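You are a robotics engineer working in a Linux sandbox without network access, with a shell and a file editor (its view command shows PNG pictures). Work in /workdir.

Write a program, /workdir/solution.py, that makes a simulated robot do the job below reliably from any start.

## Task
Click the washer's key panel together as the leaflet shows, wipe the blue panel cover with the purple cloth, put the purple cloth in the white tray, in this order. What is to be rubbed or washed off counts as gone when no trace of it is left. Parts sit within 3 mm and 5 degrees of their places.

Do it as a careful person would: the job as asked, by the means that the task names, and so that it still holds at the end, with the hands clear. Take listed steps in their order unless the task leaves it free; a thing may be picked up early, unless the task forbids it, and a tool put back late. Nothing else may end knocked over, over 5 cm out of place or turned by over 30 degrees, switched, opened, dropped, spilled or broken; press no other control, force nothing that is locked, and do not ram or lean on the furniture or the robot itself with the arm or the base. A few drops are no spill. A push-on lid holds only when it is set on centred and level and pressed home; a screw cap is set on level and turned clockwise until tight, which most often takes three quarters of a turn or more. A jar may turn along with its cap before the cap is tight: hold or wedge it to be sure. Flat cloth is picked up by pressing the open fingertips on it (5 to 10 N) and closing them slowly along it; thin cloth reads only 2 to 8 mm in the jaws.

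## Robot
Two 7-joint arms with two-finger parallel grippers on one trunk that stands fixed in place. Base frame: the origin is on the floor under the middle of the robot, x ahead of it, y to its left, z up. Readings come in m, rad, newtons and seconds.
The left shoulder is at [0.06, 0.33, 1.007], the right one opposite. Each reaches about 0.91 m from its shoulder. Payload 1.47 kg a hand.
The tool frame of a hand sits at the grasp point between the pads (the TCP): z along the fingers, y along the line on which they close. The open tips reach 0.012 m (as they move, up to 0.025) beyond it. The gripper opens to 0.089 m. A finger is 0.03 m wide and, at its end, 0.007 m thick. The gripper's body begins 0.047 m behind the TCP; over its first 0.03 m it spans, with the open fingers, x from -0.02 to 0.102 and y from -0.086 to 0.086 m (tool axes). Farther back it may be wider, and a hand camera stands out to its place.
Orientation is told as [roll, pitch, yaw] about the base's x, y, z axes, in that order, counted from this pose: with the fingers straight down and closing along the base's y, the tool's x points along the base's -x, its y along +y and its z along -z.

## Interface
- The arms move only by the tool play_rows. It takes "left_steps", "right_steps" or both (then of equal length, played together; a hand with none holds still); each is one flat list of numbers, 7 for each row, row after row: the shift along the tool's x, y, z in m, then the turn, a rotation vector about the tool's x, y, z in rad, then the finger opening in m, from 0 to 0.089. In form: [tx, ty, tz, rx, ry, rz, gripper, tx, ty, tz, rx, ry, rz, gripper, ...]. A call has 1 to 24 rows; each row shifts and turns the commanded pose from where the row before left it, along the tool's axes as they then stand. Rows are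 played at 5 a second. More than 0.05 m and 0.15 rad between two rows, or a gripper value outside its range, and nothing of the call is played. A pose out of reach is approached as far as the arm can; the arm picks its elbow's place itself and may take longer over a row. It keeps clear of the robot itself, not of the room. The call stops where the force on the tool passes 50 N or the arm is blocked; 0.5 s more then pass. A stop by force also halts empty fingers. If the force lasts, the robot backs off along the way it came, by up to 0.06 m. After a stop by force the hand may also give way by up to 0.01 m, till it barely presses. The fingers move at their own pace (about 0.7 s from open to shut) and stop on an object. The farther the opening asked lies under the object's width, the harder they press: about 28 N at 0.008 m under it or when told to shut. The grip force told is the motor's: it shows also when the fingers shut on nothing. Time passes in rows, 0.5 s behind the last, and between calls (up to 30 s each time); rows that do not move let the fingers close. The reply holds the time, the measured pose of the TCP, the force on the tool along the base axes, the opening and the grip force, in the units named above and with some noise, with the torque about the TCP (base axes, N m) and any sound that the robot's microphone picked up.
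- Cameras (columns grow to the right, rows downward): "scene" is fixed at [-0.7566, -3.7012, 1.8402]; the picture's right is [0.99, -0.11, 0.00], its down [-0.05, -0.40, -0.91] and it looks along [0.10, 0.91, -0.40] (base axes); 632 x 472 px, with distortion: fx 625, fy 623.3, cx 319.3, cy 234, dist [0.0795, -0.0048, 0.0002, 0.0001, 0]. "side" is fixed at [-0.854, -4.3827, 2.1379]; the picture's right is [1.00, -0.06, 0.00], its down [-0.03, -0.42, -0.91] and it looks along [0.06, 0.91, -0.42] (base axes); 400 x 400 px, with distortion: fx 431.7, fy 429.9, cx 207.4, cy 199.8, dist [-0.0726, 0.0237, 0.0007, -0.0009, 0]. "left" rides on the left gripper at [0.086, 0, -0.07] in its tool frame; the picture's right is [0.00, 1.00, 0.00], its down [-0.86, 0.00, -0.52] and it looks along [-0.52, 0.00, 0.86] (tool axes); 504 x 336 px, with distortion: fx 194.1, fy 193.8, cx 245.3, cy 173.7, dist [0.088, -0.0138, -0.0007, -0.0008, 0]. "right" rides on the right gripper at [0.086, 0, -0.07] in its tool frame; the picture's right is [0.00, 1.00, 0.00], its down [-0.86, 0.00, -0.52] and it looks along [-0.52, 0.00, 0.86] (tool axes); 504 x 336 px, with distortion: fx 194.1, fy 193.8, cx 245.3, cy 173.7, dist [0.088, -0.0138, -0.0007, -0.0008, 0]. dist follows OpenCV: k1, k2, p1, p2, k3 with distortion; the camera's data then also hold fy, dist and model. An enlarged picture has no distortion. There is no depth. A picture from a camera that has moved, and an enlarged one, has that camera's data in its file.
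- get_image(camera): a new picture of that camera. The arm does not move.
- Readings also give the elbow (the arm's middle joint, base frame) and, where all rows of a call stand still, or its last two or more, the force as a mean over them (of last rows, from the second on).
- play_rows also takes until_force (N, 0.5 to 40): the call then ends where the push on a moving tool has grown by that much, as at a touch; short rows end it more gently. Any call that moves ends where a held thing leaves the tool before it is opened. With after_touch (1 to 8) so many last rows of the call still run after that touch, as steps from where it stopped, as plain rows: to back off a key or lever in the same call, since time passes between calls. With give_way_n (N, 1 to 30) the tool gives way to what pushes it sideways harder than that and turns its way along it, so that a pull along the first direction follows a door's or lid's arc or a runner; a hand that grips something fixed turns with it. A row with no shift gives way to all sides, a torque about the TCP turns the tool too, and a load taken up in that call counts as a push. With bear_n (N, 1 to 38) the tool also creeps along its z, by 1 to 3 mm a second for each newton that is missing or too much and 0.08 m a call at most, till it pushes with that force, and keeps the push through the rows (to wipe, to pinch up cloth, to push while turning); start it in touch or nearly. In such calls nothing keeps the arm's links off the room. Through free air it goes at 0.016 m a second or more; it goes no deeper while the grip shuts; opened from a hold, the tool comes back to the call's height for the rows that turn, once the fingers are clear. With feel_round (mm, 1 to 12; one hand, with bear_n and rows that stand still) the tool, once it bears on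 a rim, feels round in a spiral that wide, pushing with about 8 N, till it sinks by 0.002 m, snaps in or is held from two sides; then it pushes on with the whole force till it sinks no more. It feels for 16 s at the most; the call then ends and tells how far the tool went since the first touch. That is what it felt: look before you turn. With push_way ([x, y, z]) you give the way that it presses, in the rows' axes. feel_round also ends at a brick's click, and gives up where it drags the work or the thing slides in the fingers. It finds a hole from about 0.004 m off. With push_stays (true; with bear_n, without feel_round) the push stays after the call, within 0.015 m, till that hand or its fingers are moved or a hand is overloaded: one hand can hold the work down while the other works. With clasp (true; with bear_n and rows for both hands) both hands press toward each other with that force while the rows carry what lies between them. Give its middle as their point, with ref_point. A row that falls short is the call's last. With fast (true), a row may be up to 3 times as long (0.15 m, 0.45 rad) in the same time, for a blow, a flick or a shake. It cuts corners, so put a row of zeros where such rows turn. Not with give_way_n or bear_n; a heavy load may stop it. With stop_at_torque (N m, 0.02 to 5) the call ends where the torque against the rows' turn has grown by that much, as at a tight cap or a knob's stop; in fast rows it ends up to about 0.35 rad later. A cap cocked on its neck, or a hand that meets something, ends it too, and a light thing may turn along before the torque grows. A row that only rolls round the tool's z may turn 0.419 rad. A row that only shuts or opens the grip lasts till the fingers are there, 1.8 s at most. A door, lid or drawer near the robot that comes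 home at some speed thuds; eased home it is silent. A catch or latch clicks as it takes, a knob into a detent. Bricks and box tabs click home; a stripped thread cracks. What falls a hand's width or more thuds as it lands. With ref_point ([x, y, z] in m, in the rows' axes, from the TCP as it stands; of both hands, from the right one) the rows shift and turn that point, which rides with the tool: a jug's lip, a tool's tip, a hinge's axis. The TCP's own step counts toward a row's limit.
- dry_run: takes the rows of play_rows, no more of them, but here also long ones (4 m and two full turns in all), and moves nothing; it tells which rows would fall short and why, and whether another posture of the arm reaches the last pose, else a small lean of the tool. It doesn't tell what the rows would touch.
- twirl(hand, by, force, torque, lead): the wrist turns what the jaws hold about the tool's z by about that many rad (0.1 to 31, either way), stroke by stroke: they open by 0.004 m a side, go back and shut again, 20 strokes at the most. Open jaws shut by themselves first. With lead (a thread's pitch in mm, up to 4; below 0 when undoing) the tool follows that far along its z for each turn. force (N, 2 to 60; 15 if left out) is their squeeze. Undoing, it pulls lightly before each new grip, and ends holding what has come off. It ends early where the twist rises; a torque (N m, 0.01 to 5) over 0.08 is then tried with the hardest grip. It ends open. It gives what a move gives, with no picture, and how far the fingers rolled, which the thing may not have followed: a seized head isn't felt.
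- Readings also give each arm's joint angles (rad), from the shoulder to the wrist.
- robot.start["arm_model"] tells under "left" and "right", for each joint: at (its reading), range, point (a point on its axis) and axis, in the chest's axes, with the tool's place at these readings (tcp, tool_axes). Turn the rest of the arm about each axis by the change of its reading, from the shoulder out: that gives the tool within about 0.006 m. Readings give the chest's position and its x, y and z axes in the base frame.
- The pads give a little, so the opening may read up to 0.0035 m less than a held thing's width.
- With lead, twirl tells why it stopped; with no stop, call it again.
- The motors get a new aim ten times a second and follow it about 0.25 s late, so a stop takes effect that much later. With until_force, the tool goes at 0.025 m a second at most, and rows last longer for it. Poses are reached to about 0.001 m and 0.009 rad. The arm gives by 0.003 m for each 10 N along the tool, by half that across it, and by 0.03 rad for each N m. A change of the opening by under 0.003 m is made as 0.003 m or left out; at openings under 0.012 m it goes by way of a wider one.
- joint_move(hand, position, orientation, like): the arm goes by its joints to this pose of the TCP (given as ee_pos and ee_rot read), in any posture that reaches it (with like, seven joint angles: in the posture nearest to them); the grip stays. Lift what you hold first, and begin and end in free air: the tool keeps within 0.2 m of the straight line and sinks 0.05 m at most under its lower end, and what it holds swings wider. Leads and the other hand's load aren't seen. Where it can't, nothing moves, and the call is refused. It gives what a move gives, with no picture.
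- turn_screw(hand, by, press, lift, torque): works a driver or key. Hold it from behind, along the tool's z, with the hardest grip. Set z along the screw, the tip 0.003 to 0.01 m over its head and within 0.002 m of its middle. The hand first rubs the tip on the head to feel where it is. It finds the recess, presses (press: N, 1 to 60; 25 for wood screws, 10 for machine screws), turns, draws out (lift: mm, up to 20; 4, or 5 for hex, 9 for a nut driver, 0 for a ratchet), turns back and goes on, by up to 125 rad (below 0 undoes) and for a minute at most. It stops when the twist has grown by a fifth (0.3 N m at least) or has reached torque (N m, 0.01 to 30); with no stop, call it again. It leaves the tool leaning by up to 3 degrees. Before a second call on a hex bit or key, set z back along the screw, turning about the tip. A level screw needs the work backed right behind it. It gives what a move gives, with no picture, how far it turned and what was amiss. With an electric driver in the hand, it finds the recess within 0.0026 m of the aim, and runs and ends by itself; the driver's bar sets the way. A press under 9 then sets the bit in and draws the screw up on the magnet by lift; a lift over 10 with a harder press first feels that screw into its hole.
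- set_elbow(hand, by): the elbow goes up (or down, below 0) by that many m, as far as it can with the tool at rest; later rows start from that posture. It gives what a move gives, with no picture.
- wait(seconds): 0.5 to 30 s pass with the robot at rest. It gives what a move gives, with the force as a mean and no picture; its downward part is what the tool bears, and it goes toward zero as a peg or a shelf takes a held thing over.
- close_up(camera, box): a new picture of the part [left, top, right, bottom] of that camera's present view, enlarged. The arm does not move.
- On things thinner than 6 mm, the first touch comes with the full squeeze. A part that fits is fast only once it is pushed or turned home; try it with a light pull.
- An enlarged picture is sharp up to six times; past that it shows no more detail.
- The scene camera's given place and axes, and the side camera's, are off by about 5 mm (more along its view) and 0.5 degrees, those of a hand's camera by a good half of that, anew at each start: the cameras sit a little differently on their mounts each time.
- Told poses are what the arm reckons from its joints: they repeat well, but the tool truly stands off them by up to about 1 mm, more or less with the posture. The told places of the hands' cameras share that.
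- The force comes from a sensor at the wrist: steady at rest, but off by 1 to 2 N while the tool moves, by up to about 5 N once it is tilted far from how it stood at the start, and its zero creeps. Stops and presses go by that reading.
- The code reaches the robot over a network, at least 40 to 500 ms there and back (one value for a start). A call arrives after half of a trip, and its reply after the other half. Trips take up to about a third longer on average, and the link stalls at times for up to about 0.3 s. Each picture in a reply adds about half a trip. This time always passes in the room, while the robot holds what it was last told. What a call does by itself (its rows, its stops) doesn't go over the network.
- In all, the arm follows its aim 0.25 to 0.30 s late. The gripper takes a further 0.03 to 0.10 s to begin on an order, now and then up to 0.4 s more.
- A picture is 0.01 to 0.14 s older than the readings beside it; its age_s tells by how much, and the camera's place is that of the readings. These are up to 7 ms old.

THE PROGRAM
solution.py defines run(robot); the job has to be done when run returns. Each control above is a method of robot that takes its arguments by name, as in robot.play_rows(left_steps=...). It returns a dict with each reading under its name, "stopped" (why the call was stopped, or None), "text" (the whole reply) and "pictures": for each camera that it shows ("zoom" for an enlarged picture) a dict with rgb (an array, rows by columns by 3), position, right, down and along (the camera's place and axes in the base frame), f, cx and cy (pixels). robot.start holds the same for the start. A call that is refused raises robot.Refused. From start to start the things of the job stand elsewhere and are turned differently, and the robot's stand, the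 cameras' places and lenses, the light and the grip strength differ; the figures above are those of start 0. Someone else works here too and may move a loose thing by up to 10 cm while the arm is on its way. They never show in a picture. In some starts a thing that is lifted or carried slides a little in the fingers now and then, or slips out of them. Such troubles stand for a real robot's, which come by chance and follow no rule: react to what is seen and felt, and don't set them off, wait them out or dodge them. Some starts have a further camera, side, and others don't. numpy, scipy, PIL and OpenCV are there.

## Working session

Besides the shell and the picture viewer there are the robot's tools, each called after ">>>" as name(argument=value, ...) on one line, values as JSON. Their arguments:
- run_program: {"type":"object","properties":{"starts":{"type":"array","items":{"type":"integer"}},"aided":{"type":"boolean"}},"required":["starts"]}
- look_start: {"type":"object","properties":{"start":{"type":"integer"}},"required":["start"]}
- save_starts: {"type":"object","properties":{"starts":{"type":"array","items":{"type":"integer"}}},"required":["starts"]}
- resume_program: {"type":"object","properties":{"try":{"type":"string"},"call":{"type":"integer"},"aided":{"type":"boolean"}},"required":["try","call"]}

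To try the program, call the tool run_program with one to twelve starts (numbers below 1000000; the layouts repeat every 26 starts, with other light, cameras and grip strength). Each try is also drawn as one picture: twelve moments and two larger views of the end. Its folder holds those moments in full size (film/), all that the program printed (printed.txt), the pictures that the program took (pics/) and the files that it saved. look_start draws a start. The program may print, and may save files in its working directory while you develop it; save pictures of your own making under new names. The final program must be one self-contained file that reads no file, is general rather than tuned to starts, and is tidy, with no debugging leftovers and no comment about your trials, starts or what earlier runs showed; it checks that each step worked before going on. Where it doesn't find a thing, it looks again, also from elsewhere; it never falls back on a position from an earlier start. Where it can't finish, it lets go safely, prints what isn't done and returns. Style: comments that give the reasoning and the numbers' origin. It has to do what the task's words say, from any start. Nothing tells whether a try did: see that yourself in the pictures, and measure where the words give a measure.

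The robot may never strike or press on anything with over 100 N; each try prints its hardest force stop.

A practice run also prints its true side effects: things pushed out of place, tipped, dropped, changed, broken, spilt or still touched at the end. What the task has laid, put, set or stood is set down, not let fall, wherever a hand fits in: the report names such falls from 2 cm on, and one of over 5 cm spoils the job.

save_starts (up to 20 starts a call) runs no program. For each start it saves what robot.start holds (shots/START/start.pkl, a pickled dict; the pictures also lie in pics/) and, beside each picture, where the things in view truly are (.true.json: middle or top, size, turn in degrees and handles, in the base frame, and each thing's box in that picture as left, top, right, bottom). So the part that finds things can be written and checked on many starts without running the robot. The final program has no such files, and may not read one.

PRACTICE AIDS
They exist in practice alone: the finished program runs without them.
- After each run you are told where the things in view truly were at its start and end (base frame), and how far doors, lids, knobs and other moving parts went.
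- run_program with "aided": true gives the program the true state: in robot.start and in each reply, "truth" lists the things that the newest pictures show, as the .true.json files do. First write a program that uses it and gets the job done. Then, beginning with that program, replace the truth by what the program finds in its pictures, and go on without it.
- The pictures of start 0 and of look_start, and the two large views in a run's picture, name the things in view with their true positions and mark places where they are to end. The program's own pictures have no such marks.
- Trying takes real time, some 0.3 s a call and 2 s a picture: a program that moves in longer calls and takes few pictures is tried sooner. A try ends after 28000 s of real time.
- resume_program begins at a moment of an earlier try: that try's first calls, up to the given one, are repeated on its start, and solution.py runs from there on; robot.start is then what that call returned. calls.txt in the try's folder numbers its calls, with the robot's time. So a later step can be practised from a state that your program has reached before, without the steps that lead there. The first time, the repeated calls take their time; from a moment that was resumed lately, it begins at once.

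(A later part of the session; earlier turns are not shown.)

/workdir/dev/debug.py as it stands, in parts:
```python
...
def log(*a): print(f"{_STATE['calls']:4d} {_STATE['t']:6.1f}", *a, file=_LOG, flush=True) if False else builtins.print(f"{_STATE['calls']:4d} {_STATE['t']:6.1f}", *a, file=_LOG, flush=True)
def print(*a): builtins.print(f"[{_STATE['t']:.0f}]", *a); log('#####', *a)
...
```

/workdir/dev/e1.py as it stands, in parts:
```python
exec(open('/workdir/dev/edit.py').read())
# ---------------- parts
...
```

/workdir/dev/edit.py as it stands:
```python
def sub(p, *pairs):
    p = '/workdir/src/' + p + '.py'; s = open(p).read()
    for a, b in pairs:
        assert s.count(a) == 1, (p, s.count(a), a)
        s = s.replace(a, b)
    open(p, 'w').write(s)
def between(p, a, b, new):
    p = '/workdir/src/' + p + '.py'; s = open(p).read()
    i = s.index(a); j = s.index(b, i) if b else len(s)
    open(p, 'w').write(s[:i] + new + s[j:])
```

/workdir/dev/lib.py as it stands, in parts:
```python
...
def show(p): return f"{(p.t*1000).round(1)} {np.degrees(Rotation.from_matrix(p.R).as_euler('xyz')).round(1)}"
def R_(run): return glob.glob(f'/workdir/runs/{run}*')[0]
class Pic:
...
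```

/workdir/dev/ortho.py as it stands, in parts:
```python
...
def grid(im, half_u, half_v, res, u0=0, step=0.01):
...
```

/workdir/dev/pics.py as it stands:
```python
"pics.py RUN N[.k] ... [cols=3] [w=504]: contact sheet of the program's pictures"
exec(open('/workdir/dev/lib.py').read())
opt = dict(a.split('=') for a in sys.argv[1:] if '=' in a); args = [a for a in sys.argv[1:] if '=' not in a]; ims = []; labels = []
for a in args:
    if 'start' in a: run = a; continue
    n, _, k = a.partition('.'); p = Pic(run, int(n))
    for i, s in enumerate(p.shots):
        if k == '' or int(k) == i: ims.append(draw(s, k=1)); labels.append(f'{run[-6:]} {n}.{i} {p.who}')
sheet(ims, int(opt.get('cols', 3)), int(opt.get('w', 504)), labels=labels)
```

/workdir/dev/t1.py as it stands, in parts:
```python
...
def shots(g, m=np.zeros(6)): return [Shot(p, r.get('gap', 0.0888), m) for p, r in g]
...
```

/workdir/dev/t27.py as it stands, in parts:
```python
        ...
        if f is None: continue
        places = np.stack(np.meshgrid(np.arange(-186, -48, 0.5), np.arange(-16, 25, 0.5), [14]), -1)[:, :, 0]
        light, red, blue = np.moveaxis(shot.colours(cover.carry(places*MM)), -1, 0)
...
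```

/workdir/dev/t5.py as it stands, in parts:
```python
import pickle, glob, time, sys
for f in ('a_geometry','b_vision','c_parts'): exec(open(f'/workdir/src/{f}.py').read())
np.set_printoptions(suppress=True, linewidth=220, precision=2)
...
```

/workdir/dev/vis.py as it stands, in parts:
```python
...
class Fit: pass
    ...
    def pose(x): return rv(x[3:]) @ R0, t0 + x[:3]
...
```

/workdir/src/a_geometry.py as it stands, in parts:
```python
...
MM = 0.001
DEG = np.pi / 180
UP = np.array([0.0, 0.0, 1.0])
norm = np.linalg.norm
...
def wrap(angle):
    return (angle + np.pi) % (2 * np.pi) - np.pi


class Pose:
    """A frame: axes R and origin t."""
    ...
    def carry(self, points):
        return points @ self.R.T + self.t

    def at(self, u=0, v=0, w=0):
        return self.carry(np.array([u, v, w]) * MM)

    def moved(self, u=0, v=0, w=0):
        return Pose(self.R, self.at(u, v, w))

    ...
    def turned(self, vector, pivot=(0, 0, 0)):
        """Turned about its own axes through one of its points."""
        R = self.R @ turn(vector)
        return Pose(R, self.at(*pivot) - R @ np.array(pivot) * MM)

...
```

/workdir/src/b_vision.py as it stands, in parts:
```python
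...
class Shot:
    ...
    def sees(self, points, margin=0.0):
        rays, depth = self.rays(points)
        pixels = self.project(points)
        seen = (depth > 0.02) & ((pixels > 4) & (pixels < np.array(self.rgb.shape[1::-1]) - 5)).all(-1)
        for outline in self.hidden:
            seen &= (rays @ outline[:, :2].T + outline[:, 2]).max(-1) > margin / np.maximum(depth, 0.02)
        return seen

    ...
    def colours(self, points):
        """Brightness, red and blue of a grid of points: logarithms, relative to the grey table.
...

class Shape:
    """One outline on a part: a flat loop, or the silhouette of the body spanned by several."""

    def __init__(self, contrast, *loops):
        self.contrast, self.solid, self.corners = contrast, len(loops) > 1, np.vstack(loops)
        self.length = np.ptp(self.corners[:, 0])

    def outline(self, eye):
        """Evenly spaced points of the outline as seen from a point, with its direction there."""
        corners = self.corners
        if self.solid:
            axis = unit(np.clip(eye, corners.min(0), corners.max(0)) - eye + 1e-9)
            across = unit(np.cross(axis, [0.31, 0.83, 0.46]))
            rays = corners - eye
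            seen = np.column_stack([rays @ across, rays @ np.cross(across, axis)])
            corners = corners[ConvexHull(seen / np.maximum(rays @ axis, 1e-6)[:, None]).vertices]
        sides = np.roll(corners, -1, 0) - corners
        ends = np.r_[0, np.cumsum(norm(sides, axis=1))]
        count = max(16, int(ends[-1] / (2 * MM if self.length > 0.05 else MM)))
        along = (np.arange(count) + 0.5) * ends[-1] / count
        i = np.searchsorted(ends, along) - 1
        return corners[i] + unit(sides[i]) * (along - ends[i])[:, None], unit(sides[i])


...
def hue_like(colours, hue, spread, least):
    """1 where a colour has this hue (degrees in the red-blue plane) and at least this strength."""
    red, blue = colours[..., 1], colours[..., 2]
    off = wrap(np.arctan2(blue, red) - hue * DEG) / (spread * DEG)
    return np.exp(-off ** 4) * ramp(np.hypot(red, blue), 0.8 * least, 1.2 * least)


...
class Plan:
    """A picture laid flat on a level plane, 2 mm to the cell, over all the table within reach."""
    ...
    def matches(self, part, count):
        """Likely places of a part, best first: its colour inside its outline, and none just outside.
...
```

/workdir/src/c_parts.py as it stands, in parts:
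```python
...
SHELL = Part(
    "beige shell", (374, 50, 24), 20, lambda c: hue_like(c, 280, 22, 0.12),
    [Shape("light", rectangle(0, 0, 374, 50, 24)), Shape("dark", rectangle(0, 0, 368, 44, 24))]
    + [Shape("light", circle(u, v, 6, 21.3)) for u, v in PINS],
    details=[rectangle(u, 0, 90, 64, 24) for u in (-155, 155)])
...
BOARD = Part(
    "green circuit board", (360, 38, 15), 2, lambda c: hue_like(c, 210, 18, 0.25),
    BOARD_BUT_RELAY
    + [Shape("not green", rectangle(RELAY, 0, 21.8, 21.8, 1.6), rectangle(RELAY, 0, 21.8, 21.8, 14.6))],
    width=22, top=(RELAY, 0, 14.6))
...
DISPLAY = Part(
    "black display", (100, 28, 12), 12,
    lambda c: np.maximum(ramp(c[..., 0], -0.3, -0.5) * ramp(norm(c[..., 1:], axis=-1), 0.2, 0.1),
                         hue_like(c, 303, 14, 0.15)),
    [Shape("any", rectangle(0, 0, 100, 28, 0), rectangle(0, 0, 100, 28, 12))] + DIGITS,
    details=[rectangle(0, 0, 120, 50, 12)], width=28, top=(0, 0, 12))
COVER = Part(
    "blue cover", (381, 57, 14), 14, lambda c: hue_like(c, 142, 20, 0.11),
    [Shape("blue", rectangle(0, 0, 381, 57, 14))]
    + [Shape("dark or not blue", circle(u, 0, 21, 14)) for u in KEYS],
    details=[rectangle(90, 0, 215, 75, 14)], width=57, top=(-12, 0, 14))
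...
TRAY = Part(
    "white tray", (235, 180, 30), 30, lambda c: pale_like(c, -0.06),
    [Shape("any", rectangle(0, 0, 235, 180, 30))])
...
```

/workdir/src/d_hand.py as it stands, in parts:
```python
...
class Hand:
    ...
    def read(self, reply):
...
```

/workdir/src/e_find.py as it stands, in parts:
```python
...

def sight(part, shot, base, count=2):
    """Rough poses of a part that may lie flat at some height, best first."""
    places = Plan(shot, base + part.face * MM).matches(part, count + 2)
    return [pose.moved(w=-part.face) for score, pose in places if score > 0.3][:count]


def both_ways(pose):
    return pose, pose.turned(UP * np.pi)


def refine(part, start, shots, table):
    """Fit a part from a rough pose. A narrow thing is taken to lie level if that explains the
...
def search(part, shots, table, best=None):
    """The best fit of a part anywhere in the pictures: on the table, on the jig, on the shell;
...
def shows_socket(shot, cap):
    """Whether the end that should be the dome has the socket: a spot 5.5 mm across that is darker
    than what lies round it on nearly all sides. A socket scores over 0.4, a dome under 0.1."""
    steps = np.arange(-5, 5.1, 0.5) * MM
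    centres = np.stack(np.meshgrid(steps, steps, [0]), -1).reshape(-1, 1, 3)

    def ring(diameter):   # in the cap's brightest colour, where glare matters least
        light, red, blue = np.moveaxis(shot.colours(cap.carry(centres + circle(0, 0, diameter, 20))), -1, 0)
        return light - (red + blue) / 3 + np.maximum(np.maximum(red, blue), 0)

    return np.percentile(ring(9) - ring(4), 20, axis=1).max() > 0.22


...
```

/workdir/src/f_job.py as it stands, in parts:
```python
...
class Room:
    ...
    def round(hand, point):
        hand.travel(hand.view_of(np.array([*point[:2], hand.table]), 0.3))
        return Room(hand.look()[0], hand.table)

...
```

View /workdir/pics/a.png

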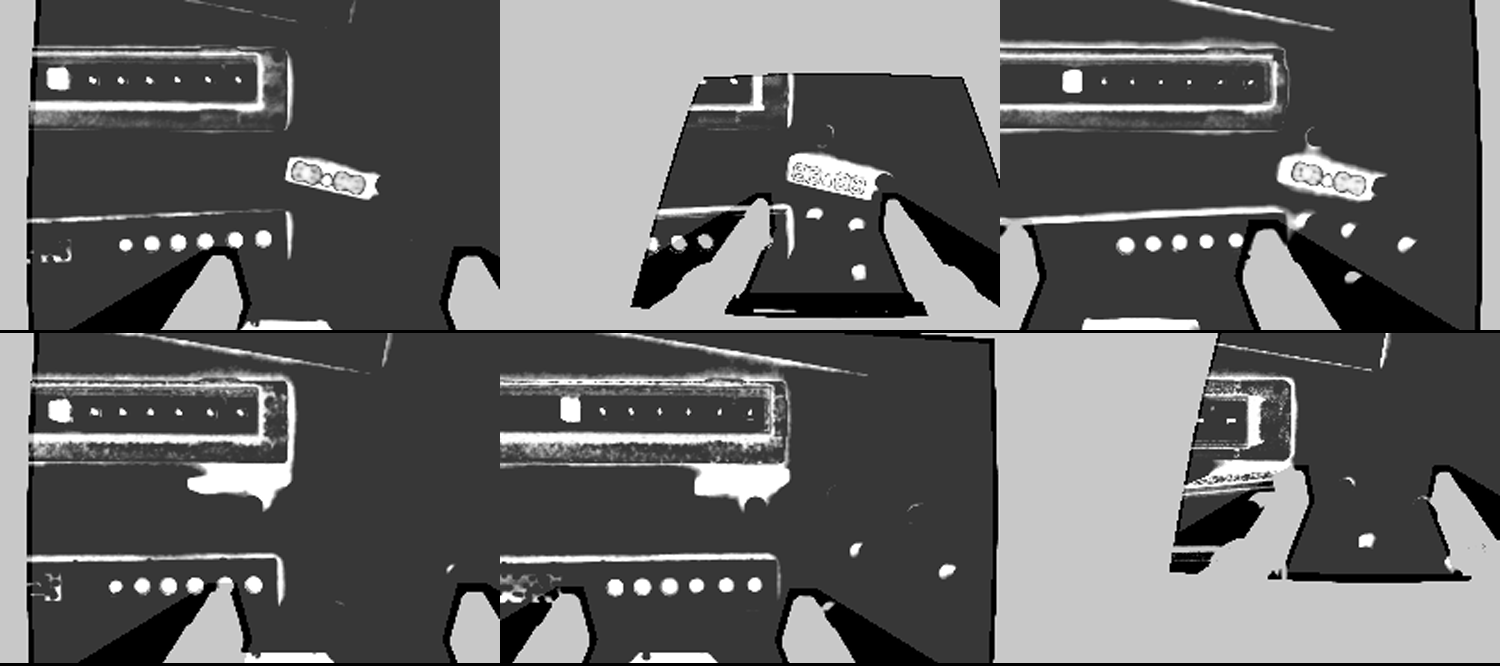

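```bash
cd /workdir && cat > dev/t30.py <<'EOF'
exec(open('/workdir/dev/lib.py').read())
import re
run='035_start59'
cases = [(run, ns, DISPLAY) for ns in ((52,), (54,53), (56,55), (57,), (59,58), (60,), (61,), (62,))]
for r in sorted(glob.glob('/workdir/runs/03[45]_*')):
    r = r.split('/')[-1]; log = open(R_(r)+'/log.txt').read()
    cases.append((r, (int(re.search(r'PIC (\d+) right round<hand_over', log).group(1)),), DISPLAY))
    cases.append((r, (int(re.search(r'PIC (\d+) right round<hand_over', log).group(1))+1,), DISPLAY))
k = int(sys.argv[1])
for run, ns, part in cases[k::2]:
    pics = [Pic(run, n) for n in ns]; shots = sum((p.shots for p in pics), []); t = time.time()
    f = search(part, shots, pics[0].table)
    print(run, ns, f and (show(f.pose), round(float(f.share), 2), int(f.lost), f.count), f'{time.time()-t:.1f}s', flush=True)
EOF
(python dev/t30.py 0 > /tmp/a0 & python dev/t30.py 1 > /tmp/a1; wait); sort /tmp/a0 /tmp/a1
```

```text
034_start46 (23,) ('[ 736.  -305.8  740.7] [  0.    0.  -56.9]', 0.63, 0, 278) 2.6s
034_start46 (24,) ('[ 736.5 -306.3  740. ] [  0.    0.  -56.7]', 0.6, 3, 262) 9.2s
034_start50 (29,) ('[ 743.2 -299.8  738.8] [   0.     0.  -110.1]', 0.64, 0, 283) 1.0s
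034_start50 (30,) ('[ 743.2 -298.   739. ] [   0.     0.  -110.1]', 0.6, 2, 264) 9.8s
034_start52 (23,) ('[ 751.7 -283.1  738.2] [  0.    0.  -54.9]', 0.63, 1, 278) 9.4s
034_start52 (24,) ('[ 751.6 -282.3  737.1] [ -8.3  -1.3 -55.2]', 0.62, 1, 271) 9.4s
034_start53 (22,) ('[ 747.3 -234.8  754.6] [24.5  6.4 49.2]', 0.42, 4, 185) 9.0s
034_start53 (23,) ('[ 761.6 -252.6  738.2] [   0.     0.  -125.6]', 0.55, 4, 240) 8.7s
034_start54 (27,) ('[ 753.5 -304.5  740.8] [  0.    0.  -57.6]', 0.64, 0, 281) 3.0s
034_start54 (28,) ('[ 755.8 -305.7  731.7] [  8.1  10.5 120.2]', 0.61, 1, 267) 8.8s
034_start55 (25,) ('[ 769.4 -245.3  747.2] [-18.3   1.8  85.5]', 0.4, 6, 177) 9.3s
034_start55 (26,) ('[ 768.8 -252.5  741.1] [-10.5  -0.1 -93.5]', 0.62, 1, 272) 8.8s
035_start56 (27,) ('[ 724.4 -280.4  764.1] [26.9 -5.2 65.6]', 0.44, 4, 193) 9.2s
035_start56 (28,) ('[ 741.1 -308.6  738.4] [  -9.3   -0.9 -118.6]', 0.6, 1, 265) 8.7s
035_start57 (24,) ('[ 772.3 -275.6  743.8] [  0.    0.  -66.2]', 0.55, 4, 241) 9.5s
035_start57 (25,) ('[ 773.9 -276.6  740.7] [  0.    0.  -66.5]', 0.61, 3, 268) 8.3s
035_start58 (27,) ('[ 746.5 -264.7  739. ] [  0.    0.  -84.1]', 0.6, 1, 264) 9.1s
035_start58 (28,) ('[ 746.6 -262.9  739.1] [-12.    1.1 -83.8]', 0.56, 1, 248) 8.3s
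035_start59 (23,) ('[ 726.2 -282.8  752.7] [27.9 -6.  73.1]', 0.43, 4, 188) 8.3s
035_start59 (24,) ('[ 740.1 -297.7  739.1] [  -9.2    0.4 -110.6]', 0.61, 0, 266) 1.9s
035_start59 (52,) ('[ 660.7 -207.   723.8] [  -6.6    3.  -102.7]', 0.55, 1, 240) 8.5s
035_start59 (54, 53) ('[ 664.8 -212.2  742. ] [  -4.6   -0.  -102.8]', 0.41, 5, 720) 13.8s
035_start59 (56, 55) ('[ 665.9 -212.4  743. ] [   0.     0.  -102.8]', 0.35, 5, 614) 14.0s
035_start59 (57,) ('[ 657.6 -222.6  722.3] [ 6.2  8.9 76.2]', 0.59, 1, 257) 9.1s
035_start59 (59, 58) ('[ 658.2 -210.7  741.4] [-19.8   0.9 -96.3]', 0.33, 5, 558) 13.5s
035_start59 (60,) ('[ 666.1 -213.2  762.1] [ -31.    -3.8 -101.8]', 0.39, 4, 173) 7.4s
035_start59 (61,) ('[ 664.  -203.4  732.3] [  0.    0.  -99.1]', 0.38, 4, 168) 7.8s
035_start59 (62,) ('[711.5 111.1 792.9] [ 26.4  -0.9 -90.9]', 0.42, 5, 183) 12.0s
035_start60 (29,) ('[725.   82.2 775.1] [ 22.3  -3.1 -91.6]', 0.39, 8, 171) 8.6s
035_start60 (30,) ('[ 739.5 -255.4  738.6] [   0.     0.  -102.2]', 0.59, 1, 258) 8.7s
035_start61 (23,) ('[ 784.3 -313.1  728.7] [  7.5   0.2 115.8]', 0.53, 2, 234) 9.7s
035_start61 (24,) ('[ 782.1 -306.8  736. ] [ -8.6  -1.4 -64.6]', 0.59, 1, 259) 9.2s
035_start62 (24,) ('[ 773.9 -268.9  739.6] [  0.    0.  -89.3]', 0.63, 0, 275) 5.2s
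035_start62 (25,) ('[ 775.5 -268.   738.5] [  8.8  -2.9 -90.7]', 0.58, 0, 255) 4.2s
035_start63 (30,) ('[ 766.2 -235.1  740.2] [  0.    0.  -96.1]', 0.65, 0, 287) 0.5s
035_start63 (31,) ('[ 766.3 -234.2  739.8] [  0.    0.  -96.2]', 0.6, 1, 265) 8.4s
035_start64 (28,) ('[ 786.4 -298.5  726.7] [  7.8   1.  120.7]', 0.52, 2, 230) 9.4s
035_start64 (29,) ('[ 782.1 -290.5  736.3] [ -9.5  -0.6 -59.5]', 0.59, 0, 261) 0.4s
035_start65 (28,) ('[ 720.1 -256.4  736.5] [  0.    0.  -82.2]', 0.61, 0, 268) 2.4s
035_start65 (29,) ('[ 719.9 -253.5  739.2] [  0.    0.  -82.1]', 0.57, 4, 249) 8.1s
```

```bash
cd /workdir && cat > dev/findset.py <<'EOF'
exec(open('/workdir/dev/lib.py').read())
import re
PARTS = dict(shell=SHELL, board=BOARD, display=DISPLAY, cover=COVER, tray=TRAY)
def pose_from(p, a): return Pose(Rotation.from_euler('xyz', np.array(a.split(), float), degrees=True).as_matrix(), np.array(p.split(), float)*MM)
def findset(pattern='03[345]_'):
    cases = []
    for r in sorted(glob.glob(f'/workdir/runs/{pattern}*')):
        run = r.split('/')[-1]; groups = []; pending = []; last = None
        def flush():
            nonlocal groups, pending, last
            if last: cases.extend((run, g, last[0], last[1]) for g in groups)
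            groups, pending, last = [], [], None
        for l in open(r + '/log.txt'):
            m = re.search(r'PIC (\d+) \w+ (\S+)', l)
            if m:
                if m.group(2) == 'survey<leads':
                    if last: flush()
                    groups.append((int(m.group(1)),))
                elif m.group(2).startswith('find<'):
                    pending.insert(0, int(m.group(1)))
                    if len(pending) == 2: groups.append(tuple(pending)); pending = []
                else: flush()
            m = re.search(r'fit (\w+) refine<find \[([^\]]*)\] \[([^\]]*)\].*share (\S+) \w+ (\S+)', l)
            if m:
                if last and last[0] != m.group(1): g = groups[-1:]; groups = groups[:-1]; flush(); groups = g
                last = (m.group(1), pose_from(m.group(2), m.group(3))) if float(m.group(4)) > 0.66 else None
            if re.search(r'take<|feel_for|#####', l): flush()
    return cases
def evaluate(cases, k, n=2):
    for run, ns, name, true in cases[k::n]:
        part = PARTS[name]; pics = [Pic(run, i) for i in ns]; shots = sum((p.shots for p in pics), [])
        ends = true.carry(np.array([(a*part.size[0]*.4, 0, part.face) for a in (-1, 0, 1)])*MM)
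        if shots[0].sees(ends).sum() < 2: continue
        t = time.time(); f = search(part, shots, pics[0].table); t = time.time() - t
        if not f: print(name, len(ns), 'BAD none', run, ns, f'{t:.1f}', flush=True); continue
        d = norm(f.pose.at(w=part.face)[:2] - true.at(w=part.face)[:2])/MM; y = abs(wrap(f.pose.yaw - true.yaw))/DEG
        if name == 'tray': y = min(y, 180 - y)
        ok = d < (3 if len(ns) == 2 else 10) and y < 4 and f.share > 0.4 and (len(ns) == 1 or f.sure)
        print(name, len(ns), 'ok' if ok else 'BAD', run, ns, f'd {d:.1f} yaw {y:.0f} slant {f.pose.slant/DEG:.0f}/{true.slant/DEG:.0f} share {f.share:.2f} lost {f.lost} {t:.1f}', flush=True)
if __name__ == '__main__':
    if len(sys.argv) > 3: exec(open(sys.argv[3]).read())
    evaluate([c for c in findset() if c[2] in sys.argv[2].split(',')], int(sys.argv[1]))
EOF
cat > dev/ev.sh <<'EOF'
#!/bin/bash
cd /workdir; export OMP_NUM_THREADS=1 OPENBLAS_NUM_THREADS=1
python dev/findset.py 0 "$@" > /tmp/a0 & python dev/findset.py 1 "$@" > /tmp/a1; wait
cat /tmp/a0 /tmp/a1 | awk '{k=$1" "$2; n[k]++; if($3=="ok") g[k]++; t[k]+=$NF} END {for (k in n) printf "%s: %d/%d ok, %.1f s each\n", k, g[k], n[k], t[k]/n[k]}' | sort
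cat /tmp/a0 /tmp/a1 | grep BAD | sort | head -${SHOW:-25}
EOF
chmod +x dev/ev.sh; time dev/ev.sh display
```

```text
display 1: 36/41 ok, 6.7 s each
display 2: 79/104 ok, 4.6 s each
display 1 BAD 033_start52 (230,) d 115.5 yaw 91 slant 21/0 share 0.23 lost 9 9.3
display 1 BAD 033_start52 (330,) d 117.7 yaw 89 slant 26/0 share 0.23 lost 7 8.1
display 1 BAD 033_start54 (26,) d 3.5 yaw 178 slant 15/1 share 0.61 lost 1 8.8
display 1 BAD 034_start54 (28,) d 3.9 yaw 178 slant 13/0 share 0.61 lost 1 9.0
display 1 BAD 035_start56 (34,) d 2.9 yaw 178 slant 0/0 share 0.38 lost 6 8.5
display 2 BAD 033_start50 (27, 26) d 3.8 yaw 6 slant 22/1 share 0.34 lost 4 14.7
display 2 BAD 033_start52 (185, 184) d 100.0 yaw 90 slant 5/1 share 0.22 lost 8 14.0
display 2 BAD 033_start52 (335, 334) d 98.5 yaw 90 slant 4/0 share 0.22 lost 8 12.8
display 2 BAD 033_start55 (26, 25) d 3.6 yaw 6 slant 15/1 share 0.33 lost 5 14.1
display 2 BAD 034_start50 (32, 31) d 7.8 yaw 0 slant 0/1 share 0.45 lost 5 14.7
display 2 BAD 034_start53 (25, 24) d 7.7 yaw 0 slant 0/0 share 0.34 lost 5 13.8
display 2 BAD 035_start56 (30, 29) d 3.8 yaw 6 slant 21/0 share 0.33 lost 5 13.3
display 2 BAD 035_start56 (43, 42) d 7.0 yaw 0 slant 26/0 share 0.43 lost 4 12.9
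display 2 BAD 035_start58 (30, 29) d 3.6 yaw 7 slant 18/1 share 0.36 lost 5 14.6
display 2 BAD 035_start58 (45, 44) d 7.5 yaw 0 slant 13/0 share 0.44 lost 5 14.9
display 2 BAD 035_start59 (26, 25) d 7.8 yaw 0 slant 0/0 share 0.40 lost 5 14.2
display 2 BAD 035_start59 (32, 31) d 3.8 yaw 7 slant 15/0 share 0.30 lost 6 13.9
display 2 BAD 035_start59 (34, 33) d 7.7 yaw 0 slant 0/0 share 0.37 lost 5 13.4
display 2 BAD 035_start59 (37, 36) d 7.8 yaw 0 slant 4/0 share 0.40 lost 5 13.9
display 2 BAD 035_start59 (41, 40) d 7.7 yaw 0 slant 0/0 share 0.39 lost 5 13.8
display 2 BAD 035_start59 (44, 43) d 7.7 yaw 0 slant 15/0 share 0.42 lost 5 13.4
display 2 BAD 035_start59 (47, 46) d 7.8 yaw 0 slant 4/0 share 0.41 lost 5 13.7
display 2 BAD 035_start59 (69, 68) d 4.0 yaw 7 slant 19/0 share 0.32 lost 5 13.6
display 2 BAD 035_start60 (32, 31) d 3.7 yaw 7 slant 15/1 share 0.33 lost 6 13.0
display 2 BAD 035_start63 (36, 35) d 7.6 yaw 0 slant 14/1 share 0.42 lost 5 14.4
real	6m53.127s
user	12m9.325s
sys	0m22.110s
```

```bash
cd /workdir && cat > /tmp/e2.py <<'EOF'
exec(open('/workdir/dev/edit.py').read())
between('e_find', 'def sight(', 'def both_ways(', '''def on_digits(display, shot):
    """The display's dark patch takes in its side and its shadow: a line through the orange digits
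    places it better, and keeps the fit from taking one row of their strokes for the next."""
    for half_width in (17, 12):
        places = grid(np.arange(-50, 51), np.arange(-half_width, half_width + 1), 12)
        points = display.carry(places * MM)
        weight = (hue_like(shot.colours(points), 303, 14, 0.15) * shot.sees(points)).ravel()
        if weight.sum() < 100:   # the strokes cover some 450 square mm
            break
        u, v, _ = places.reshape(-1, 3).T
        slope, offset = np.polyfit(u, v, 1, w=np.sqrt(weight))
        display = display.moved(np.average(u, weights=weight), offset).turned(UP * slope)
    return display


def sight(part, shot, base, count=2):
    """Rough poses of a part that may lie flat at some height, best first."""
    places = Plan(shot, base + part.face * MM).matches(part, count + 2)
    poses = [pose.moved(w=-part.face) for score, pose in places if score > 0.3][:count]
    return [on_digits(pose, shot) for pose in poses] if part is DISPLAY else poses


''')
sub('b_vision', ('''class Shape:''', '''def grid(us, vs, w):
    """Places (u, v, w), in rows and columns."""
    return np.stack(np.meshgrid(us, vs, [w]), -1)[:, :, 0]


class Shape:'''))
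sub('e_find', ('''    steps = np.arange(-5, 5.1, 0.5) * MM
    centres = np.stack(np.meshgrid(steps, steps, [0]), -1).reshape(-1, 1, 3)
''', '''    steps = np.arange(-5, 5.1, 0.5)
    centres = grid(steps, steps, 0).reshape(-1, 1, 3) * MM
'''), ('''np.stack(np.meshgrid(np.arange(-186, -48, 0.5), np.arange(-16, 25, 0.5), [14]), -1)[:, :, 0]''', '''grid(np.arange(-186, -48, 0.5), np.arange(-16, 22, 0.5), 14)'''))
EOF
python /tmp/e2.py; time dev/ev.sh display
```

```text
display 1: 35/41 ok, 6.5 s each
display 2: 101/104 ok, 1.7 s each
display 1 BAD 033_start52 (181,) d 12.4 yaw 0 slant 12/1 share 0.58 lost 0 0.8
display 1 BAD 033_start52 (230,) d 115.5 yaw 91 slant 21/0 share 0.23 lost 9 8.7
display 1 BAD 033_start52 (330,) d 117.7 yaw 89 slant 26/0 share 0.23 lost 7 9.0
display 1 BAD 033_start54 (26,) d 3.6 yaw 178 slant 15/1 share 0.62 lost 1 8.4
display 1 BAD 034_start54 (28,) d 3.9 yaw 178 slant 13/0 share 0.61 lost 1 8.6
display 1 BAD 035_start62 (25,) d 13.6 yaw 180 slant 24/1 share 0.59 lost 0 3.9
display 2 BAD 033_start52 (185, 184) d 100.0 yaw 90 slant 5/1 share 0.22 lost 8 11.7
display 2 BAD 033_start52 (335, 334) d 98.5 yaw 90 slant 4/0 share 0.22 lost 8 12.8
display 2 BAD 035_start56 (43, 42) d 3.7 yaw 180 slant 0/0 share 0.58 lost 2 14.3
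real	4m12.378s
user	7m4.699s
sys	0m13.765s
```

```bash
cd /workdir && python dev/pics.py 033_start52 185 230 035_start56 43 34 cols=3 w=504; cat > dev/t31.py <<'EOF'
exec(open('/workdir/dev/lib.py').read())
for run, ns in (('033_start52',(185,184)), ('035_start56',(43,42))):
    pics = [Pic(run, n) for n in ns]; shots = sum((p.shots for p in pics), [])
    for h in (0, 12, 24, 36):
        print(ns, h, [(round(float(s),2), show(p)) for s, p in Plan(shots[0], pics[0].table + .012 + h*MM).matches(DISPLAY, 3)])
        for rough in sight(DISPLAY, shots[0], pics[0].table + h*MM):
            for st in both_ways(rough):
                f = refine(DISPLAY, st, shots, pics[0].table); print('    ', show(st), '->', show(f.pose), round(f.share, 2), f.lost, f.count)
EOF
python dev/t31.py; grep -A2 "PIC 43 " runs/035_start56/log.txt | cut -c1-200;  grep -A2 "PIC 185 " runs/033_start52/log.txt | cut -c1-200
```

```text
(185, 184) 0 [(0.67, '[882.  282.  753.2] [0. 0. 0.]'), (0.63, '[820.  280.  753.2] [0. 0. 0.]'), (0.54, '[762.  150.  753.2] [ 0.   0.  91.7]')]
     [882.  282.  741.2] [0. 0. 0.] -> [882.8 285.4 728.1] [-1.3  0.  -0. ] 0.13 9 96
     [882.  282.  741.2] [  0.   0. 180.] -> [882.1 284.5 729.5] [  1.2   0.5 179.6] 0.14 9 94
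     [820.  280.  741.2] [0. 0. 0.] -> [826.6 287.4 725.2] [-8.2 -4.3 -2.9] 0.15 9 136
     [820.  280.  741.2] [  0.   0. 180.] -> [826.7 287.6 724.9] [  8.    4.1 177.3] 0.15 9 135
(185, 184) 12 [(0.65, '[870.  272.  765.2] [0. 0. 0.]'), (0.63, '[814.  272.  765.2] [0. 0. 0.]'), (0.6, '[762.  156.  765.2] [ 0.   0.  91.7]')]
     [870.  272.  753.2] [0. 0. 0.] -> [869.9 272.6 746.6] [-1.1  0.8  0.5] 0.16 9 113
     [870.  272.  753.2] [  0.   0. 180.] -> [869.9 272.6 746.6] [   1.1   -0.7 -179.6] 0.17 9 113
     [814.  272.  753.2] [0. 0. 0.] -> [813.6 272.3 747.2] [1.  1.8 1.3] 0.18 9 157
     [814.  272.  753.2] [  0.   0. 180.] -> [813.3 271.3 748.6] [  -1.5   -2.9 -177.9] 0.19 9 164
(185, 184) 24 [(0.63, '[812.  264.  777.2] [0. 0. 0.]'), (0.62, '[862.  264.  777.2] [0. 0. 0.]'), (0.56, '[760.  156.  777.2] [ 0.   0.  91.7]')]
     [812.  264.  765.2] [0. 0. 0.] -> [804.2 254.9 775.5] [20.9  7.7  5.4] 0.19 9 165
     [812.  264.  765.2] [  0.   0. 180.] -> [808.4 255.1 772.1] [  -2.9   -5.1 -176.4] 0.16 9 143
     [862.  264.  765.2] [0. 0. 0.] -> [865.9 270.6 749.4] [-3.5  0.6  0.4] 0.16 9 108
     [862.  264.  765.2] [  0.   0. 180.] -> [866.3 270.8 749.1] [   3.5   -0.4 -179.8] 0.16 9 108
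(185, 184) 36 [(0.61, '[804.  256.  789.2] [0. 0. 0.]'), (0.55, '[854.  256.  789.2] [0. 0. 0.]'), (0.48, '[760.  154.  789.2] [ 0.   0.  91.7]')]
     [804.  256.  777.2] [0. 0. 0.] -> [803.9 255.5 771.7] [4.6 5.8 4.1] 0.18 9 162
     [804.  256.  777.2] [  0.   0. 180.] -> [803.6 251.4 780.8] [ -21.7   -0.8 -179.4] 0.2 8 174
     [854.  256.  777.2] [0. 0. 0.] -> [862.4 265.2 757.2] [-2.3 -1.8 -1.3] 0.14 9 96
     [854.  256.  777.2] [  0.   0. 180.] -> [862.4 265.3 757.2] [  2.1   1.7 178.8] 0.14 9 96
(43, 42) 0 [(0.49, '[802.  280.  751.6] [0. 0. 0.]'), (0.45, '[676.   46.  751.6] [ 0.   0.  91.7]'), (0.24, '[852.  280.  751.6] [0. 0. 0.]')]
     [802.  280.  739.6] [0. 0. 0.] -> [803.  279.4 734.7] [13.5  0.7  0.5] 0.23 8 151
     [802.  280.  739.6] [  0.   0. 180.] -> [803.  279.4 734.8] [ -13.7   -0.7 -179.6] 0.22 8 143
     [667.5  53.2 739.6] [ 0.   0.  88.8] -> [668.3  47.2 740. ] [ 0.   0.  89.2] 0.58 2 403
     [667.5  53.2 739.6] [  0.    0.  -91.2] -> [668.6  55.2 740.3] [  0.    0.  -90.8] 0.37 6 314
(43, 42) 12 [(0.47, '[678.   48.  763.6] [ 0.   0.  91.7]'), (0.45, '[800.  270.  763.6] [0. 0. 0.]'), (0.24, '[798.  192.  763.6] [ 0.   0.  91.7]')]
     [672.9  57.2 751.6] [ 0.   0.  88.7] -> [668.9  50.8 741.2] [ 0.   0.  89.2] 0.43 4 322
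     [672.9  57.2 751.6] [  0.    0.  -91.3] -> [668.5  55.2 740.3] [  0.    0.  -90.8] 0.36 6 312
     [800.  270.  751.6] [0. 0. 0.] -> [798.1 279.1 735.2] [14.2  0.1  0. ] 0.24 8 165
     [800.  270.  751.6] [  0.   0. 180.] -> [798.  279.2 735. ] [ -13.7   -0.3 -179.9] 0.23 8 155
(43, 42) 24 [(0.48, '[684.   50.  775.6] [ 0.   0.  91.7]'), (0.39, '[798.  262.  775.6] [0. 0. 0.]'), (0.23, '[682.  100.  775.6] [ 0.   0.  91.7]')]
     [678.4  61.5 763.6] [ 0.   0.  88.7] -> [672.4  58.6 753.8] [19.4  7.6 92.1] 0.19 8 152
     [678.4  61.5 763.6] [  0.    0.  -91.3] -> [671.4  56.9 751.5] [-19.8  -2.  -89.9] 0.26 9 216
     [798.  262.  763.6] [0. 0. 0.] -> [794.3 278.5 736. ] [14.2 -0.8 -0.8] 0.25 7 176
     [798.  262.  763.6] [  0.   0. 180.] -> [794.2 278.3 736.3] [-14.4   1.  179.1] 0.26 8 176
(43, 42) 36 [(0.44, '[688.   50.  787.6] [ 0.   0.  91.7]'), (0.33, '[802.  250.  787.6] [0. 0. 0.]'), (0.24, '[688.  100.  787.6] [ 0.   0.  91.7]')]
     [683.7  65.6 775.6] [ 0.   0.  88.9] -> [684.3  62.7 770.1] [-16.1   3.9  90.7] 0.24 6 178
     [683.7  65.6 775.6] [  0.    0.  -91.1] -> [680.8  59.3 763.2] [ 11.7  -7.9 -86.6] 0.2 7 162
     [802.  250.  775.6] [0. 0. 0.] -> [803.4 277.9 736.7] [13.6 -1.4 -1.4] 0.23 8 151
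     [802.  250.  775.6] [  0.   0. 180.] -> [801.9 277.9 736.6] [-13.8   1.7 178.4] 0.23 8 148
 163  341.4 PIC 43 left find<see_display [(332, 504)]
 163  341.4    fit display refine<find [746.8 158.9 773.4] [-40.6   5.6 -88.9] moved [ -3.3 -12.9  12. ] [-40.6   5.6   1. ] share 0.18 lost 9 n 316
 163  341.4    fit display refine<search [803.  279.4 734.7] [13.5  0.7  0.5] moved [ 1.  -0.6 -4.9] [13.5  0.7  0.5] share 0.23 lost 8 n 151
 560 1944.9 PIC 185 right find<hand_over_display [(332, 504)]
 560 1944.9    fit display refine<find [760.  155.2 764.6] [ -0.9   0.2 -89.9] moved [-0.2 -0.2 -0.2] [-0.9  0.2  0. ] share 0.67 weak 0.33 n 1166
 560 1944.9    fit display refine<find [760.3 155.2 764.6] [  0.6   0.1 -89.9] moved [-0.   0.1  0. ] [ 0.6  0.1 -0. ] share 0.67 weak 0.33 n 1176
```

View /workdir/pics/a.png

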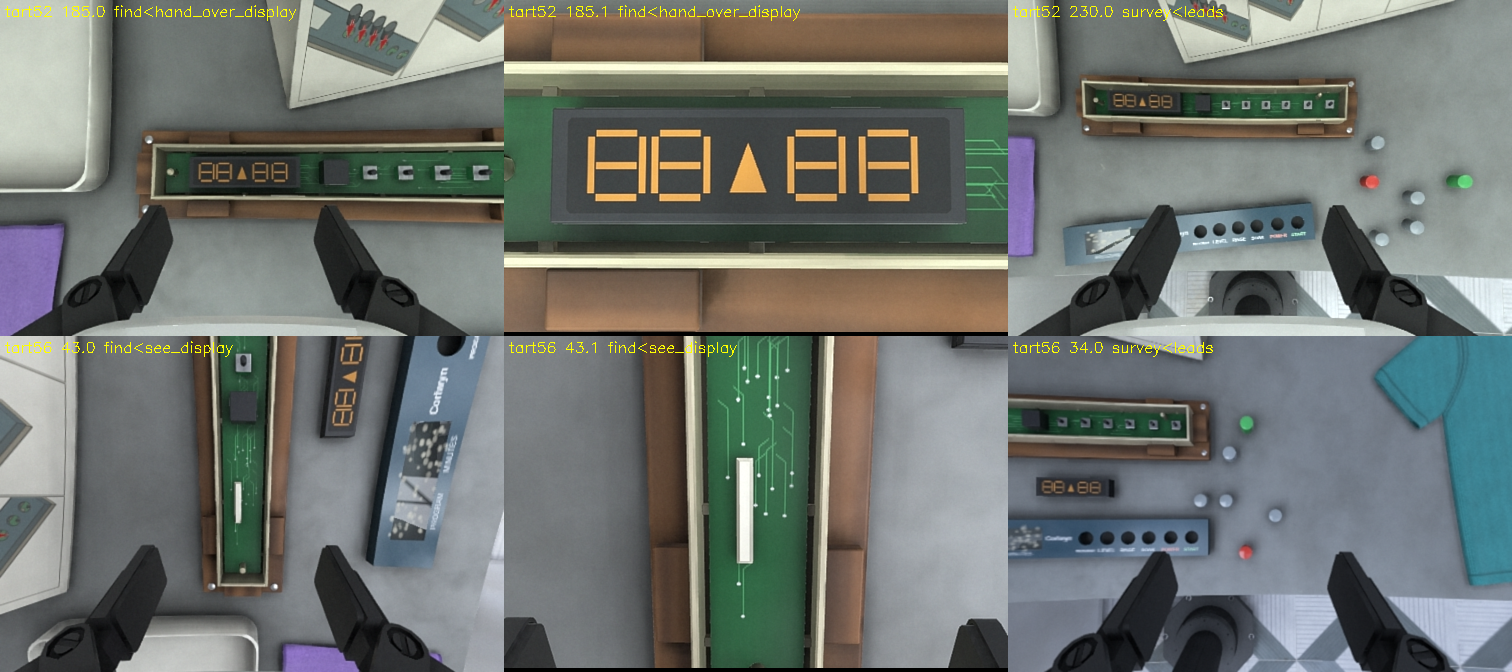

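```bash
cd /workdir && grep -h "fit tray" runs/034*/log.txt runs/035_start5[7]/log.txt runs/035_start6[123]/log.txt | sed 's/  */ /g' | awk '{print}' | cut -c1-190 | head -40; python dev/pics.py 034_start46 80 81 82 83 cols=2 w=756; grep -E "PIC" runs/034_start46/log.txt | tail -8
```

```text
 425 742.3 fit tray refine<search [859.7 382. 744.4] [-0.5 0.1 0. ] moved [ 1.7 -2. 4.1] [-0.5 0.1 0. ] share 0.87 weak 0.86 n 258
 425 742.3 fit tray refine<search [860.2 383. 738.7] [-0. 0.1 0. ] moved [ 0.4 0.7 -1.6] [-0. 0.1 -0. ] share 0.87 weak 0.86 n 264
 425 742.3 fit tray refine<search [859.7 382. 744.5] [ 0.5 -0.1 -180. ] moved [-1.7 2. 4.1] [ 0.5 -0.1 0. ] share 0.87 weak 0.84 n 258
 425 742.3 fit tray refine<search [860.2 383. 738.7] [ 0. -0.1 -180. ] moved [-0.4 -0.7 -1.6] [ 0. -0.1 -0. ] share 0.87 weak 0.87 n 263
 429 747.6 fit tray refine<find [860.9 385.8 739.7] [0. 0.3 0.1] moved [0.7 2.8 0.9] [0. 0.3 0.1] share 0.81 weak 0.78 n 547
 429 747.6 fit tray refine<find [860.9 385.9 739.6] [-0. 0.2 0.1] moved [-0.2 0. -0.7] [-0. 0.2 -0. ] share 0.81 weak 0.78 n 546
 435 761.8 fit tray stow_cloth<insist [860.7 385.7 739.5] [-0.1 0.1 -0.1] moved [-0.1 -0.1 -0.2] [-0.1 0.1 -0.1] share 0.88 weak 0.84 n 330
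 444 686.0 fit tray refine<search [857.1 381.9 746.9] [-1.6 0.1 0.1] moved [ 1.1 -4.1 6.7] [-1.6 0.1 0.1] share 0.83 weak 0.79 n 247
 444 686.0 fit tray refine<search [857.3 383.4 743.6] [-0.1 0.1 0.1] moved [ 0.2 0.6 -3.2] [-0.1 0.1 0. ] share 0.83 weak 0.79 n 249
 444 686.0 fit tray refine<search [857.1 381.9 747. ] [ 1.6 -0.1 -179.9] moved [-1.1 4.1 6.8] [ 1.6 -0.1 0.1] share 0.82 weak 0.78 n 245
 444 686.0 fit tray refine<search [857.3 383.4 743.6] [ 0.1 -0.1 -179.9] moved [-0.2 -0.6 -3.4] [ 0.1 -0.1 0. ] share 0.83 weak 0.79 n 250
 448 691.0 fit tray refine<find [858.7 386. 739.7] [ -0.1 -0.2 -179.9] moved [-1.3 -2.7 -4. ] [-0.1 -0.2 0. ] share 0.77 weak 0.74 n 537
 448 691.0 fit tray refine<find [858.6 386.1 739.6] [ -0. -0.1 -179.9] moved [ 0.1 -0.1 -0.5] [-0. -0.1 -0. ] share 0.77 weak 0.74 n 536
 454 705.0 fit tray stow_cloth<insist [859. 385.8 739.3] [0.1 0. 0.1] moved [ 0.4 -0.2 -0.3] [0.1 0. 0. ] share 0.86 weak 0.82 n 330
 419 678.5 fit tray refine<search [849.7 367.4 740.1] [0.2 0.1 0.2] moved [ 1.7 -0.6 0.3] [0.2 0.1 0.2] share 0.95 weak 0.95 n 123
 419 678.5 fit tray refine<search [850. 367.3 739.8] [-0. 0. 0.1] moved [ 0.2 -0. 0. ] [-0. 0. -0.1] share 0.95 weak 0.95 n 123
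 419 678.5 fit tray refine<search [849.7 367.4 740.1] [ -0.2 -0.1 -179.8] moved [-1.7 0.6 0.3] [-0.2 -0.1 0.2] share 0.95 weak 0.94 n 122
 419 678.5 fit tray refine<search [850. 367.3 739.8] [ 0. -0. -179.9] moved [-0.2 0. 0. ] [ 0. -0. -0.1] share 0.95 weak 0.94 n 122
 423 684.2 fit tray refine<find [859.7 369.2 743. ] [1.6 2.6 1.4] moved [9.7 1.8 3.2] [1.6 2.6 1.3] share 0.60 weak 0.50 n 423
 423 684.2 fit tray refine<find [859.8 369.8 739.4] [-0. 0.2 0.2] moved [-1.2 1.4 -0.4] [-0. 0.2 -1.2] share 0.42 weak 0.14 n 299
 429 699.1 fit tray stow_cloth<insist [859.7 374.7 739.4] [ 0. -0.2 0.1] moved [ 0.2 5.5 -3.7] [ 0. -0.2 -1.3] share 0.79 weak 0.76 n 297
 417 684.2 fit tray refine<search [865. 390.7 725.4] [ -9.5 -1.7 -178.8] moved [ -4.9 -6.7 -14.2] [-9.5 -1.7 1.7] share 0.80 weak 0.77 n 245
 417 684.2 fit tray refine<search [866.3 384.2 726.1] [ -0. 0.1 180. ] moved [-0.3 1.6 1.2] [-0. 0.1 -1.2] share 0.87 weak 0.84 n 264
 417 684.2 fit tray refine<search [865. 390.6 725.7] [9.2 1.6 1.2] moved [ 4.9 6.6 -14. ] [9.2 1.6 1.7] share 0.80 weak 0.77 n 246
 417 684.2 fit tray refine<search [866.2 384.2 726.2] [ 0. -0.1 -0. ] moved [ 0.3 -1.6 0.9] [ 0. -0.1 -1.2] share 0.85 weak 0.83 n 259
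 421 689.0 fit tray refine<find [862.1 385.5 739. ] [ 0.1 0.1 179.9] moved [ 4.2 -1.3 12.8] [ 0.1 0.1 -0.1] share 0.77 weak 0.73 n 502
 421 689.0 fit tray refine<find [862.1 385.5 739. ] [ 0. 0. 179.9] moved [-0.1 0.1 -0.7] [0. 0. 0.] share 0.76 weak 0.73 n 499
 425 692.8 fit tray refine<find [862. 385.3 739.2] [ 0.1 -0. 179.9] moved [0.1 0.2 0.3] [ 0.1 -0. -0. ] share 0.77 weak 0.75 n 515
 425 692.8 fit tray refine<find [862.1 385.3 739.2] [ 0.1 -0. 179.9] moved [-0. 0.1 -0.4] [ 0.1 -0. 0. ] share 0.78 weak 0.74 n 517
 431 706.8 fit tray stow_cloth<insist [861.8 385.3 739.3] [-0.2 -0.1 -0.1] moved [-0.3 -0. 0.1] [-0.2 -0.1 0. ] share 0.87 weak 0.86 n 321
 516 963.5 fit tray refine<search [859.5 383.9 742. ] [0.6 0.2 0.1] moved [ 1.5 -2.1 2.1] [0.6 0.2 0.1] share 0.86 weak 0.78 n 264
 516 963.5 fit tray refine<search [859.6 383.6 743. ] [ 0.1 0. -0. ] moved [-0. -0. 3.1] [ 0.1 0. -0.1] share 0.83 weak 0.78 n 253
 516 963.5 fit tray refine<search [859.5 384.2 741.3] [ -1. -0.3 -179.8] moved [-1.5 1.8 1.4] [-1. -0.3 0.2] share 0.84 weak 0.79 n 259
 516 963.5 fit tray refine<search [859.6 383.5 743. ] [ -0.1 -0. -180. ] moved [0.1 0.2 3.1] [-0.1 -0. -0.2] share 0.87 weak 0.81 n 264
 520 968.2 fit tray refine<find [861.3 385.8 739.7] [ -0.2 -0.2 -179.9] moved [-1.8 -2.3 -3.4] [-0.2 -0.2 0.1] share 0.74 weak 0.71 n 512
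 520 968.2 fit tray refine<find [861.3 385.9 739.6] [ -0.1 -0.1 -180. ] moved [ 0.2 -0.2 -0.3] [-0.1 -0.1 -0.1] share 0.74 weak 0.71 n 511
 526 983.3 fit tray stow_cloth<insist [861.8 385.9 739.7] [-0.1 0.1 0. ] moved [0.5 0. 0.1] [-0.1 0.1 -0. ] share 0.85 weak 0.82 n 323
 471 766.8 fit tray refine<search [860.8 379.9 747.8] [-3.1 -0.6 -0.4] moved [ 0.8 -4.1 8. ] [-3.1 -0.6 -0.4] share 0.77 weak 0.75 n 229
 471 766.8 fit tray refine<search [860.6 382.8 744.7] [-0.1 0.1 -0. ] moved [ 0.1 1.3 -3. ] [-0.1 0.1 0.4] share 0.67 weak 0.61 n 201
 471 766.8 fit tray refine<search [865.1 381.9 743.6] [ 1.5 0.2 179.9] moved [-5.1 2.1 3.8] [ 1.5 0.2 -0.1] share 0.81 weak 0.76 n 238
 415  707.2 PIC 75 left smudges<wipe [(332, 504)]
 418  709.5 PIC 76 left smudges<wipe [(332, 504)]
 421  711.9 PIC 77 left smudges<wipe [(332, 504)]
 423  716.0 PIC 78 left survey<leads []
 425  742.3 PIC 79 left survey<leads []
 427  745.8 PIC 80 left find<stow_cloth []
 429  747.6 PIC 81 left find<stow_cloth []
 435  761.8 PIC 82 left find_cloth<stow_cloth []Traceback (most recent call last):
  File "/workdir/dev/pics.py", line 6, in <module>
    n, _, k = a.partition('.'); p = Pic(run, int(n))
                                    ~~~^^^^^^^^^^^^^
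  File "<string>", line 8, in __init__
FileNotFoundError: [Errno 2] No such file or directory: '/workdir/runs/034_start46/shots/083.pkl'
```

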